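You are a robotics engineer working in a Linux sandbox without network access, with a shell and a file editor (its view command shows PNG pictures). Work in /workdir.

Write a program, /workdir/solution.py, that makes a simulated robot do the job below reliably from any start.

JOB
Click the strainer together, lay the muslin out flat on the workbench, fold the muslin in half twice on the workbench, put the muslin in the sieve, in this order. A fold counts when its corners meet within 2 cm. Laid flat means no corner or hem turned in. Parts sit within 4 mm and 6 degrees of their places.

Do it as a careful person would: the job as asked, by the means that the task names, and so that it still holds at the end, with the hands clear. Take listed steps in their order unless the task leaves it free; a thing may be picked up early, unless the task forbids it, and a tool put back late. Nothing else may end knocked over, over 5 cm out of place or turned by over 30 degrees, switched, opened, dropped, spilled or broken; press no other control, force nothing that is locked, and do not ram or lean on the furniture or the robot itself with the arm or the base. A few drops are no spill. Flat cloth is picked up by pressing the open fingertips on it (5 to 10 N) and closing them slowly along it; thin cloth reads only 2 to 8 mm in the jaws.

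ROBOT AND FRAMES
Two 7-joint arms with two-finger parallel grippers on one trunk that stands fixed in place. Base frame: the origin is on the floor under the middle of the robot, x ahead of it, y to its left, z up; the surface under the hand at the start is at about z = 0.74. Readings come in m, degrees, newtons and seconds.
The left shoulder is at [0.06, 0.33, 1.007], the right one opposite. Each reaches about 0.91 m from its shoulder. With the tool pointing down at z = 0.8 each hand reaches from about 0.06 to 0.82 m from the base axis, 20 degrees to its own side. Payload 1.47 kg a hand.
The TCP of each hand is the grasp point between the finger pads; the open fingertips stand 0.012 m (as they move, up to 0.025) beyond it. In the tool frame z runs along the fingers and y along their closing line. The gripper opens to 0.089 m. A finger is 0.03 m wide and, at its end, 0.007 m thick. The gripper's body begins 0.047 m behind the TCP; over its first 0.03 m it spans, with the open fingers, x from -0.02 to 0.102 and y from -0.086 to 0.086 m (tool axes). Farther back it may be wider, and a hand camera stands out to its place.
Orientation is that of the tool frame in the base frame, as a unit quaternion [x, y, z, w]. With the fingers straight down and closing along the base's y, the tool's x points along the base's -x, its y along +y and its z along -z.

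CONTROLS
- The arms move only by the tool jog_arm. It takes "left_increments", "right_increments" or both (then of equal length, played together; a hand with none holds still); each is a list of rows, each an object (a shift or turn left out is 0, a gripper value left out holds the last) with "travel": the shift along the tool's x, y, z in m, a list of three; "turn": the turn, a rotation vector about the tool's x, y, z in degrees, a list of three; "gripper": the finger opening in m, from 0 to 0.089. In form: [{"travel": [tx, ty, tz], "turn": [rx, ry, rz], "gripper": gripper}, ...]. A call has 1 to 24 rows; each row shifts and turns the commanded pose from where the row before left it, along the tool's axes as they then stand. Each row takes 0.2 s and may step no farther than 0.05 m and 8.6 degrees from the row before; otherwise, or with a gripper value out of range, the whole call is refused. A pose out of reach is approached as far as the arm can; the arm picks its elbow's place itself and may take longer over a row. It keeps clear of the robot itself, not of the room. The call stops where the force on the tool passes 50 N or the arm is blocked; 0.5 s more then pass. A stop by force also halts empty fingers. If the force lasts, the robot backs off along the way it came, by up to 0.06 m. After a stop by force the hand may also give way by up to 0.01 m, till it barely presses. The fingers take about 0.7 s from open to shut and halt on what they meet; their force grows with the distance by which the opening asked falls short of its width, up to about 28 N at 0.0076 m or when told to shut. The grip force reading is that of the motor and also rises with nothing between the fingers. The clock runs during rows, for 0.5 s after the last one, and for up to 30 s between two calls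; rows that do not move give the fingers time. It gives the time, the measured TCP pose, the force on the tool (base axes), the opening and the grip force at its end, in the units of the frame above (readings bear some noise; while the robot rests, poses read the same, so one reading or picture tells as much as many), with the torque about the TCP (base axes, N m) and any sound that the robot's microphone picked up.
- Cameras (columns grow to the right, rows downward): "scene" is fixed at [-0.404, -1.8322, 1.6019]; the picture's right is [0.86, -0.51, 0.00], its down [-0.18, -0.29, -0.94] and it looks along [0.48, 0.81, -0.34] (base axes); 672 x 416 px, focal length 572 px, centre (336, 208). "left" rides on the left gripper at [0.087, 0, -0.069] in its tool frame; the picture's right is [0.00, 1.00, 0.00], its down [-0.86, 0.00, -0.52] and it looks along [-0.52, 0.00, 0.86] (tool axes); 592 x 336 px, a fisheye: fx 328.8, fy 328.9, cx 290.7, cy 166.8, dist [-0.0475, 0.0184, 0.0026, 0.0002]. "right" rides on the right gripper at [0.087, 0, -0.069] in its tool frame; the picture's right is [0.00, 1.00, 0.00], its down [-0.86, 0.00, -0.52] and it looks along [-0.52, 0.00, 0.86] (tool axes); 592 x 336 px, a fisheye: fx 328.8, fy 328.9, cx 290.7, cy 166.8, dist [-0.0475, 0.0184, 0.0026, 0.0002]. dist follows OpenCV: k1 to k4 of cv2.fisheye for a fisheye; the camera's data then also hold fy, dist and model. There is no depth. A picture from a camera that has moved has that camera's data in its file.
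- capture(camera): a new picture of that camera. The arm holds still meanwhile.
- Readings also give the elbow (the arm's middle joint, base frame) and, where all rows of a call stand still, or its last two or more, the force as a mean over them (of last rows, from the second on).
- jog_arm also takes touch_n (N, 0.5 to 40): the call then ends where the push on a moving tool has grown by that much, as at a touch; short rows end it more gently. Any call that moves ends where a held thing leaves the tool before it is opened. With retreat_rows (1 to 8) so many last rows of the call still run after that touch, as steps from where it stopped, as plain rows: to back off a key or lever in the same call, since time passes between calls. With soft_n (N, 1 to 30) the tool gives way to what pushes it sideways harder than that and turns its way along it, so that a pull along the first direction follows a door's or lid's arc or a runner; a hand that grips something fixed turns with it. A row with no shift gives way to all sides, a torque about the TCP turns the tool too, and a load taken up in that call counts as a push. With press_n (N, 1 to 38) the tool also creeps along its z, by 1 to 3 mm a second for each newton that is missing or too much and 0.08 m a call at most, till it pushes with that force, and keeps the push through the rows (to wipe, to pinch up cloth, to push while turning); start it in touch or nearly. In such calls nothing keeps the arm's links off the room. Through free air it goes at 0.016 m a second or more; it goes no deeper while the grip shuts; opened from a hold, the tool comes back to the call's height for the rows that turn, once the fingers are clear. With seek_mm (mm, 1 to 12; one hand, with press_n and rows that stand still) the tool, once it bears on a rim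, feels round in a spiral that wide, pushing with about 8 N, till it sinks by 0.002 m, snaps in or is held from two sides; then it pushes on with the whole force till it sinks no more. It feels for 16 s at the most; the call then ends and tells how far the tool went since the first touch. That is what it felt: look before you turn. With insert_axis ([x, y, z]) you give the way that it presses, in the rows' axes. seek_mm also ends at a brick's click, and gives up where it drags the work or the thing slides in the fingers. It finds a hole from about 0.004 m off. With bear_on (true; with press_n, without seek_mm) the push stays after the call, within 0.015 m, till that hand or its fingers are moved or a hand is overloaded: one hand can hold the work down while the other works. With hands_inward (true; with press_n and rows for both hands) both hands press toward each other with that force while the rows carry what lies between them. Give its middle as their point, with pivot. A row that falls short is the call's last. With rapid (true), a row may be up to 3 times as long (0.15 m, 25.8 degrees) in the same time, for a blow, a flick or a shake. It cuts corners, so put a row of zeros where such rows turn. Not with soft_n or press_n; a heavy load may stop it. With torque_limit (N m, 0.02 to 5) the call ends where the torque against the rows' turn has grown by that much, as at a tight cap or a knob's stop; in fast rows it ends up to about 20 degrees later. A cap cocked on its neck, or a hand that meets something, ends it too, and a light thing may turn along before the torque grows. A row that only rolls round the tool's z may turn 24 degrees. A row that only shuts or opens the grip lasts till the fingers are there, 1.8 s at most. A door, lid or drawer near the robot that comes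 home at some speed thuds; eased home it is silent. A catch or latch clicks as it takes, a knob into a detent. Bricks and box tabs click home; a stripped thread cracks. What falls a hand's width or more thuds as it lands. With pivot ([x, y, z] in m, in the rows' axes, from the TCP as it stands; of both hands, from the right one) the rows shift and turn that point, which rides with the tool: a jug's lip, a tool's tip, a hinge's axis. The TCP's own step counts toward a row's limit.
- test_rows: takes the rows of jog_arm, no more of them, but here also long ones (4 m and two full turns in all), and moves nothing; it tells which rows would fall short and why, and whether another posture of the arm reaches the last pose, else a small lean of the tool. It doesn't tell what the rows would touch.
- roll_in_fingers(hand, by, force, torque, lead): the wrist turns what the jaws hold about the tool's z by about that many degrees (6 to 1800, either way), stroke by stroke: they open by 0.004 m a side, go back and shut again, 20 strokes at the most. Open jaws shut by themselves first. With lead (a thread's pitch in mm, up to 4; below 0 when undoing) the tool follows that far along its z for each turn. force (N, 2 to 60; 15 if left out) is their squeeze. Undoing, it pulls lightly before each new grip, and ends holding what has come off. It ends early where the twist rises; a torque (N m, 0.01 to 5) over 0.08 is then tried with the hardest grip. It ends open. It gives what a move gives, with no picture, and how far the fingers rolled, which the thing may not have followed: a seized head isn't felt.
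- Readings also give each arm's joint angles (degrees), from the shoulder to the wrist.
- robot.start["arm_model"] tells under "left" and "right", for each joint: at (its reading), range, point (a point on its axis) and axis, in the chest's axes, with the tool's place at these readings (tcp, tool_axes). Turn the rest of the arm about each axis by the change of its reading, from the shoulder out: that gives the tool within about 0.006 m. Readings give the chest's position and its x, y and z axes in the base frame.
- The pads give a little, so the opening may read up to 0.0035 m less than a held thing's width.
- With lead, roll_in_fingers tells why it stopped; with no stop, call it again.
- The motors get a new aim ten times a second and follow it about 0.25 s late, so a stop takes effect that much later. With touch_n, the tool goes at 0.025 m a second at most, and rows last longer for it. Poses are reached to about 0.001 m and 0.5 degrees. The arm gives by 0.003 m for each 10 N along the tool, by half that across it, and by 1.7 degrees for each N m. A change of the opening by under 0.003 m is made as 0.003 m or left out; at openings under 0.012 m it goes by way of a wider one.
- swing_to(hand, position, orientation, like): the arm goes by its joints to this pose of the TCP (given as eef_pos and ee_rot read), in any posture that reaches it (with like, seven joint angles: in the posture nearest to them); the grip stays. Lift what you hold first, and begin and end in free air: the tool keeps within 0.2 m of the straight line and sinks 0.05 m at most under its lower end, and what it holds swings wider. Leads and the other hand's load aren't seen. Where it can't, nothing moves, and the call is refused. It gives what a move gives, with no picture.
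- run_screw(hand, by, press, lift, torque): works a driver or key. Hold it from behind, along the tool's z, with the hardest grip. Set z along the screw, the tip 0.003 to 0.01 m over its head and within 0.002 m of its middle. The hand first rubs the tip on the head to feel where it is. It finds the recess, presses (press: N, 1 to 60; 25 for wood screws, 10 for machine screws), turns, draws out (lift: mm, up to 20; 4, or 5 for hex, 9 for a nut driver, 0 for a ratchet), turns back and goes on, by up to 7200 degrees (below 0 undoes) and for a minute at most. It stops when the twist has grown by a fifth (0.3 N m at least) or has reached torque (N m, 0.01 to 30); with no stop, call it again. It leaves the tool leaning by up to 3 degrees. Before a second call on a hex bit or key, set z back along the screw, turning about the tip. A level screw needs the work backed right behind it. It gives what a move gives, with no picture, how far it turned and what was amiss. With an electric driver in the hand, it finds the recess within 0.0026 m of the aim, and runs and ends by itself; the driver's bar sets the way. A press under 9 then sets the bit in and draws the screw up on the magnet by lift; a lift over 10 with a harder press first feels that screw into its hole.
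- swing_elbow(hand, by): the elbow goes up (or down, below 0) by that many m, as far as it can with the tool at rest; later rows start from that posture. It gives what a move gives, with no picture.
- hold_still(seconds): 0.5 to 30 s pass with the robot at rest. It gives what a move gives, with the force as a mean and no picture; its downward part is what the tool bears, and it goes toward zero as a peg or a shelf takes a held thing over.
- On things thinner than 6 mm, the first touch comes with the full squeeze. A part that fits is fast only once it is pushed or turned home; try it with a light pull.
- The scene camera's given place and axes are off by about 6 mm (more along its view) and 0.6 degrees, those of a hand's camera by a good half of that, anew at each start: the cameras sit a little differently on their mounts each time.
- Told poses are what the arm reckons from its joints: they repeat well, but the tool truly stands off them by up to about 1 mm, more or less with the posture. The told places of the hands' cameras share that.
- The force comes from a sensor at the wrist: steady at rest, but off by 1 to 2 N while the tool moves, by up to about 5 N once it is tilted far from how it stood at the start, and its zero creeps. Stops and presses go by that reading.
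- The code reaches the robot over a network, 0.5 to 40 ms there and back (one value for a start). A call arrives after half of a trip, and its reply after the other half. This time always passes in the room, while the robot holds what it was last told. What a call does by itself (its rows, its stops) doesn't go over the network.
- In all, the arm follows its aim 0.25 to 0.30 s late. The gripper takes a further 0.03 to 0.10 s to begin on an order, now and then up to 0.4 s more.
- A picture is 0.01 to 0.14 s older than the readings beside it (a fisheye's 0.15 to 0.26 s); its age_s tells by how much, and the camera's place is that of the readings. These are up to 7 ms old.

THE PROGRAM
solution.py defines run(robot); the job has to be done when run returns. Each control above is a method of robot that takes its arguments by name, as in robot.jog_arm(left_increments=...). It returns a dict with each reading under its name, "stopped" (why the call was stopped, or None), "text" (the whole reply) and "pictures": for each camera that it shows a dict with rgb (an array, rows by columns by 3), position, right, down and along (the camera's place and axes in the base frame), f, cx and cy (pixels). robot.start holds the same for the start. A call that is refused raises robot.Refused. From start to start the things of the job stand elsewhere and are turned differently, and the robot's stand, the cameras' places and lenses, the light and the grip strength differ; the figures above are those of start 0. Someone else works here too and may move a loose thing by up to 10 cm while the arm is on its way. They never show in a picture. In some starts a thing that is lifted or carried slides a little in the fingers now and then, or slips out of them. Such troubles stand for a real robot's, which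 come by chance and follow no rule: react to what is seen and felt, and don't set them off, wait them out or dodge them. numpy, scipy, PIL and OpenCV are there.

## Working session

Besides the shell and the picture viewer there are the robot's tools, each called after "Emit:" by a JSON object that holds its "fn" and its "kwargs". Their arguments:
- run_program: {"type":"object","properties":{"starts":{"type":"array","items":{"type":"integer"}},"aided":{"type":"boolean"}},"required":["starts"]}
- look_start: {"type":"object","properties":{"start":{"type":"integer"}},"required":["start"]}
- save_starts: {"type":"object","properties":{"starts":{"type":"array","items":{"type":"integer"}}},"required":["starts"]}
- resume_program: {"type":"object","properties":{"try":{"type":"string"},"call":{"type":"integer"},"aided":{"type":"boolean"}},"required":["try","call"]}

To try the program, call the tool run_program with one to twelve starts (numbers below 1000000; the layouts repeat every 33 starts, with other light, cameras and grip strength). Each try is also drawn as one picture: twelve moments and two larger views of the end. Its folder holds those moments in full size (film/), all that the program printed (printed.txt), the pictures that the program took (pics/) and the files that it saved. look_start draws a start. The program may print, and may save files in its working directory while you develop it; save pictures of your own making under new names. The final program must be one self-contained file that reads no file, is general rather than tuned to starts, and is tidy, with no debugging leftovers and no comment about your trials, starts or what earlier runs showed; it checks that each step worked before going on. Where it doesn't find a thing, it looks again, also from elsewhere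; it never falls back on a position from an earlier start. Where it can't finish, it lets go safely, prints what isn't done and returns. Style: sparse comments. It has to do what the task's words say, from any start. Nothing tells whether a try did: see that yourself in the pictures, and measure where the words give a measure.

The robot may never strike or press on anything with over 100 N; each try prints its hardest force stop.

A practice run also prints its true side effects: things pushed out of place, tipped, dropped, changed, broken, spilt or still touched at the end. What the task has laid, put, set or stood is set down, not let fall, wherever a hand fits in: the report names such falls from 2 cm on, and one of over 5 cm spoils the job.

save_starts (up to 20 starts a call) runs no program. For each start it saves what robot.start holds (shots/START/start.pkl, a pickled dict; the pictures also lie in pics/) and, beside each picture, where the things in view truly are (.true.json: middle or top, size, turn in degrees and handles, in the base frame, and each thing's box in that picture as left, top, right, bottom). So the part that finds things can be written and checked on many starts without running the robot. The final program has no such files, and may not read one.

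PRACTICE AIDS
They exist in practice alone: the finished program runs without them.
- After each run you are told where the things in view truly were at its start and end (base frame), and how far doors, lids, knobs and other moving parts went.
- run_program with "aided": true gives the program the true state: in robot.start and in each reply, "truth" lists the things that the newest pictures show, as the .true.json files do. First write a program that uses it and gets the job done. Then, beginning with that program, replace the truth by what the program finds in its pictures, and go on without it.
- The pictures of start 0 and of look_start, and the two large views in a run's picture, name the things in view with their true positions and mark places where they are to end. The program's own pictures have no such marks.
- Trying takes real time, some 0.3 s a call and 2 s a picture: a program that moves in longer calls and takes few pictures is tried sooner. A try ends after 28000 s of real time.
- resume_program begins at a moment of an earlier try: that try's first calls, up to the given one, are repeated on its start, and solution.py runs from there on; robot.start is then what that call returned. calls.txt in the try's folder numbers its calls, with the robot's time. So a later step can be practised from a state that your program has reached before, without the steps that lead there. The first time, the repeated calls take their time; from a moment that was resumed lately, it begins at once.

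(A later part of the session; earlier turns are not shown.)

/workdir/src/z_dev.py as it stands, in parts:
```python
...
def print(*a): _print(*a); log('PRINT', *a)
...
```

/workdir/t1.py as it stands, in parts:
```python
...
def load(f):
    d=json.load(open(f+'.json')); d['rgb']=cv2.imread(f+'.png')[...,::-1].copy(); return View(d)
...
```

View /workdir/tmp/a.png

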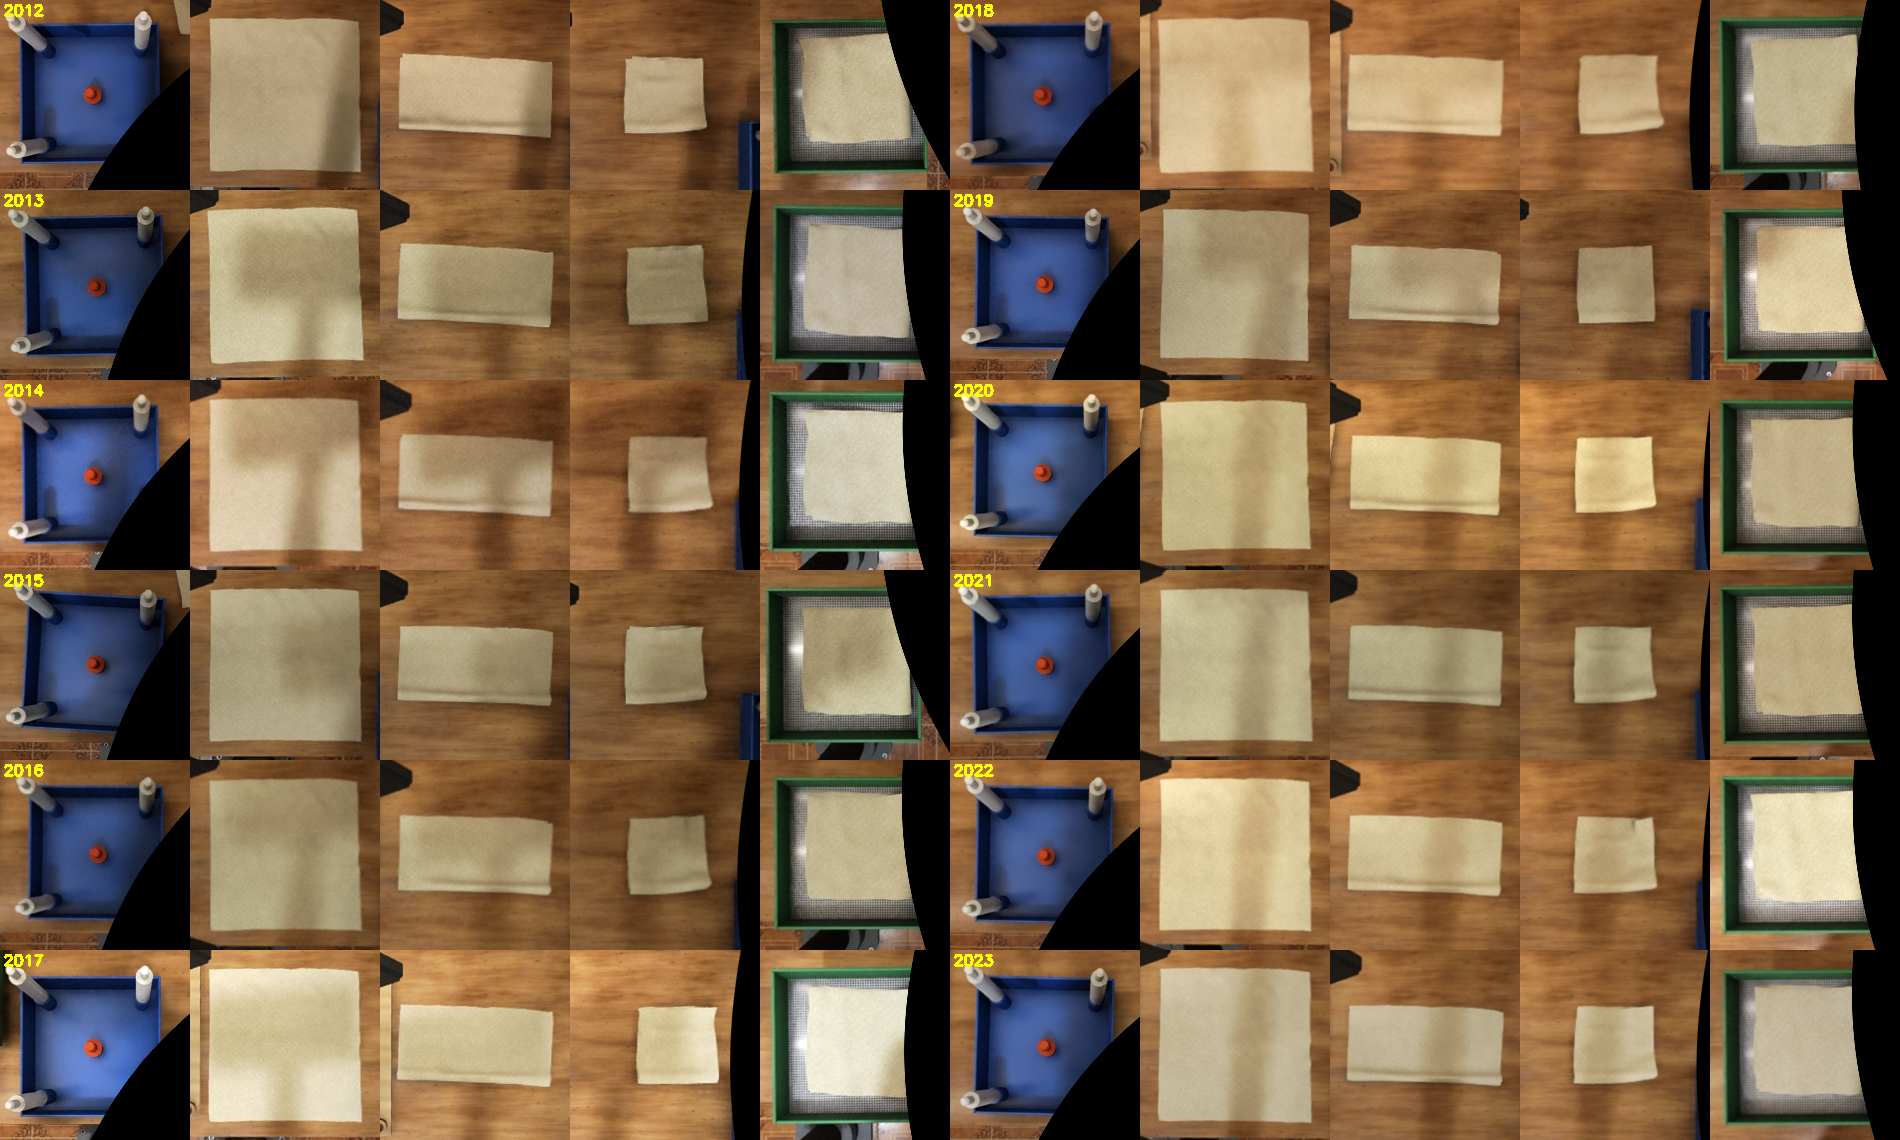

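```bash
cd /workdir; python3 - <<'E'
import glob,json
for s in 2012,2014,2017,2023:
    o=''
    for f in sorted(glob.glob('runs/097_start%d/pics/*.json'%s))[3:]:
        c=f.split('_')[-1][0]; o+=c.upper() if json.load(open(f))['position'][2]>1.15 else c
    print(s,o.replace('LLLLLLL',' [survey] '))
E
```

```text
2012 Rrrrr [survey] rrLlllrlllrlllrlllrlllrlllrrllrllrlrlrllrrrrrrLRLRLRLRLRLRLRLRrrrrrLRLRLRrrrr
2014 Rrrrr [survey] rrLlllrlll [survey] rllrllrlllrlllrlll [survey] rllrllrlllrlllrlllrrllrllrlrlrllrrrrrrLRLRLRLRLRLRLRLRrrrrrLRLRLRrrrr
2017 Rrrrr [survey] rrLlllrlllrlllrlllrlllrlll [survey] rllrllrlllrrllrllrlrlrllrrrrrrLRLRLRLRLRLRLRLRLRrrrrrLRLRLRLRrrrr
2023 Rrrrr [survey] rrLlllrlllrlllrlllrlllrlllrrllrllrl [survey] rllrllrllrlrlrllrrrrrrLRLRLRLRLRLRLRLRrrrrrLRLRLRrrrr
```

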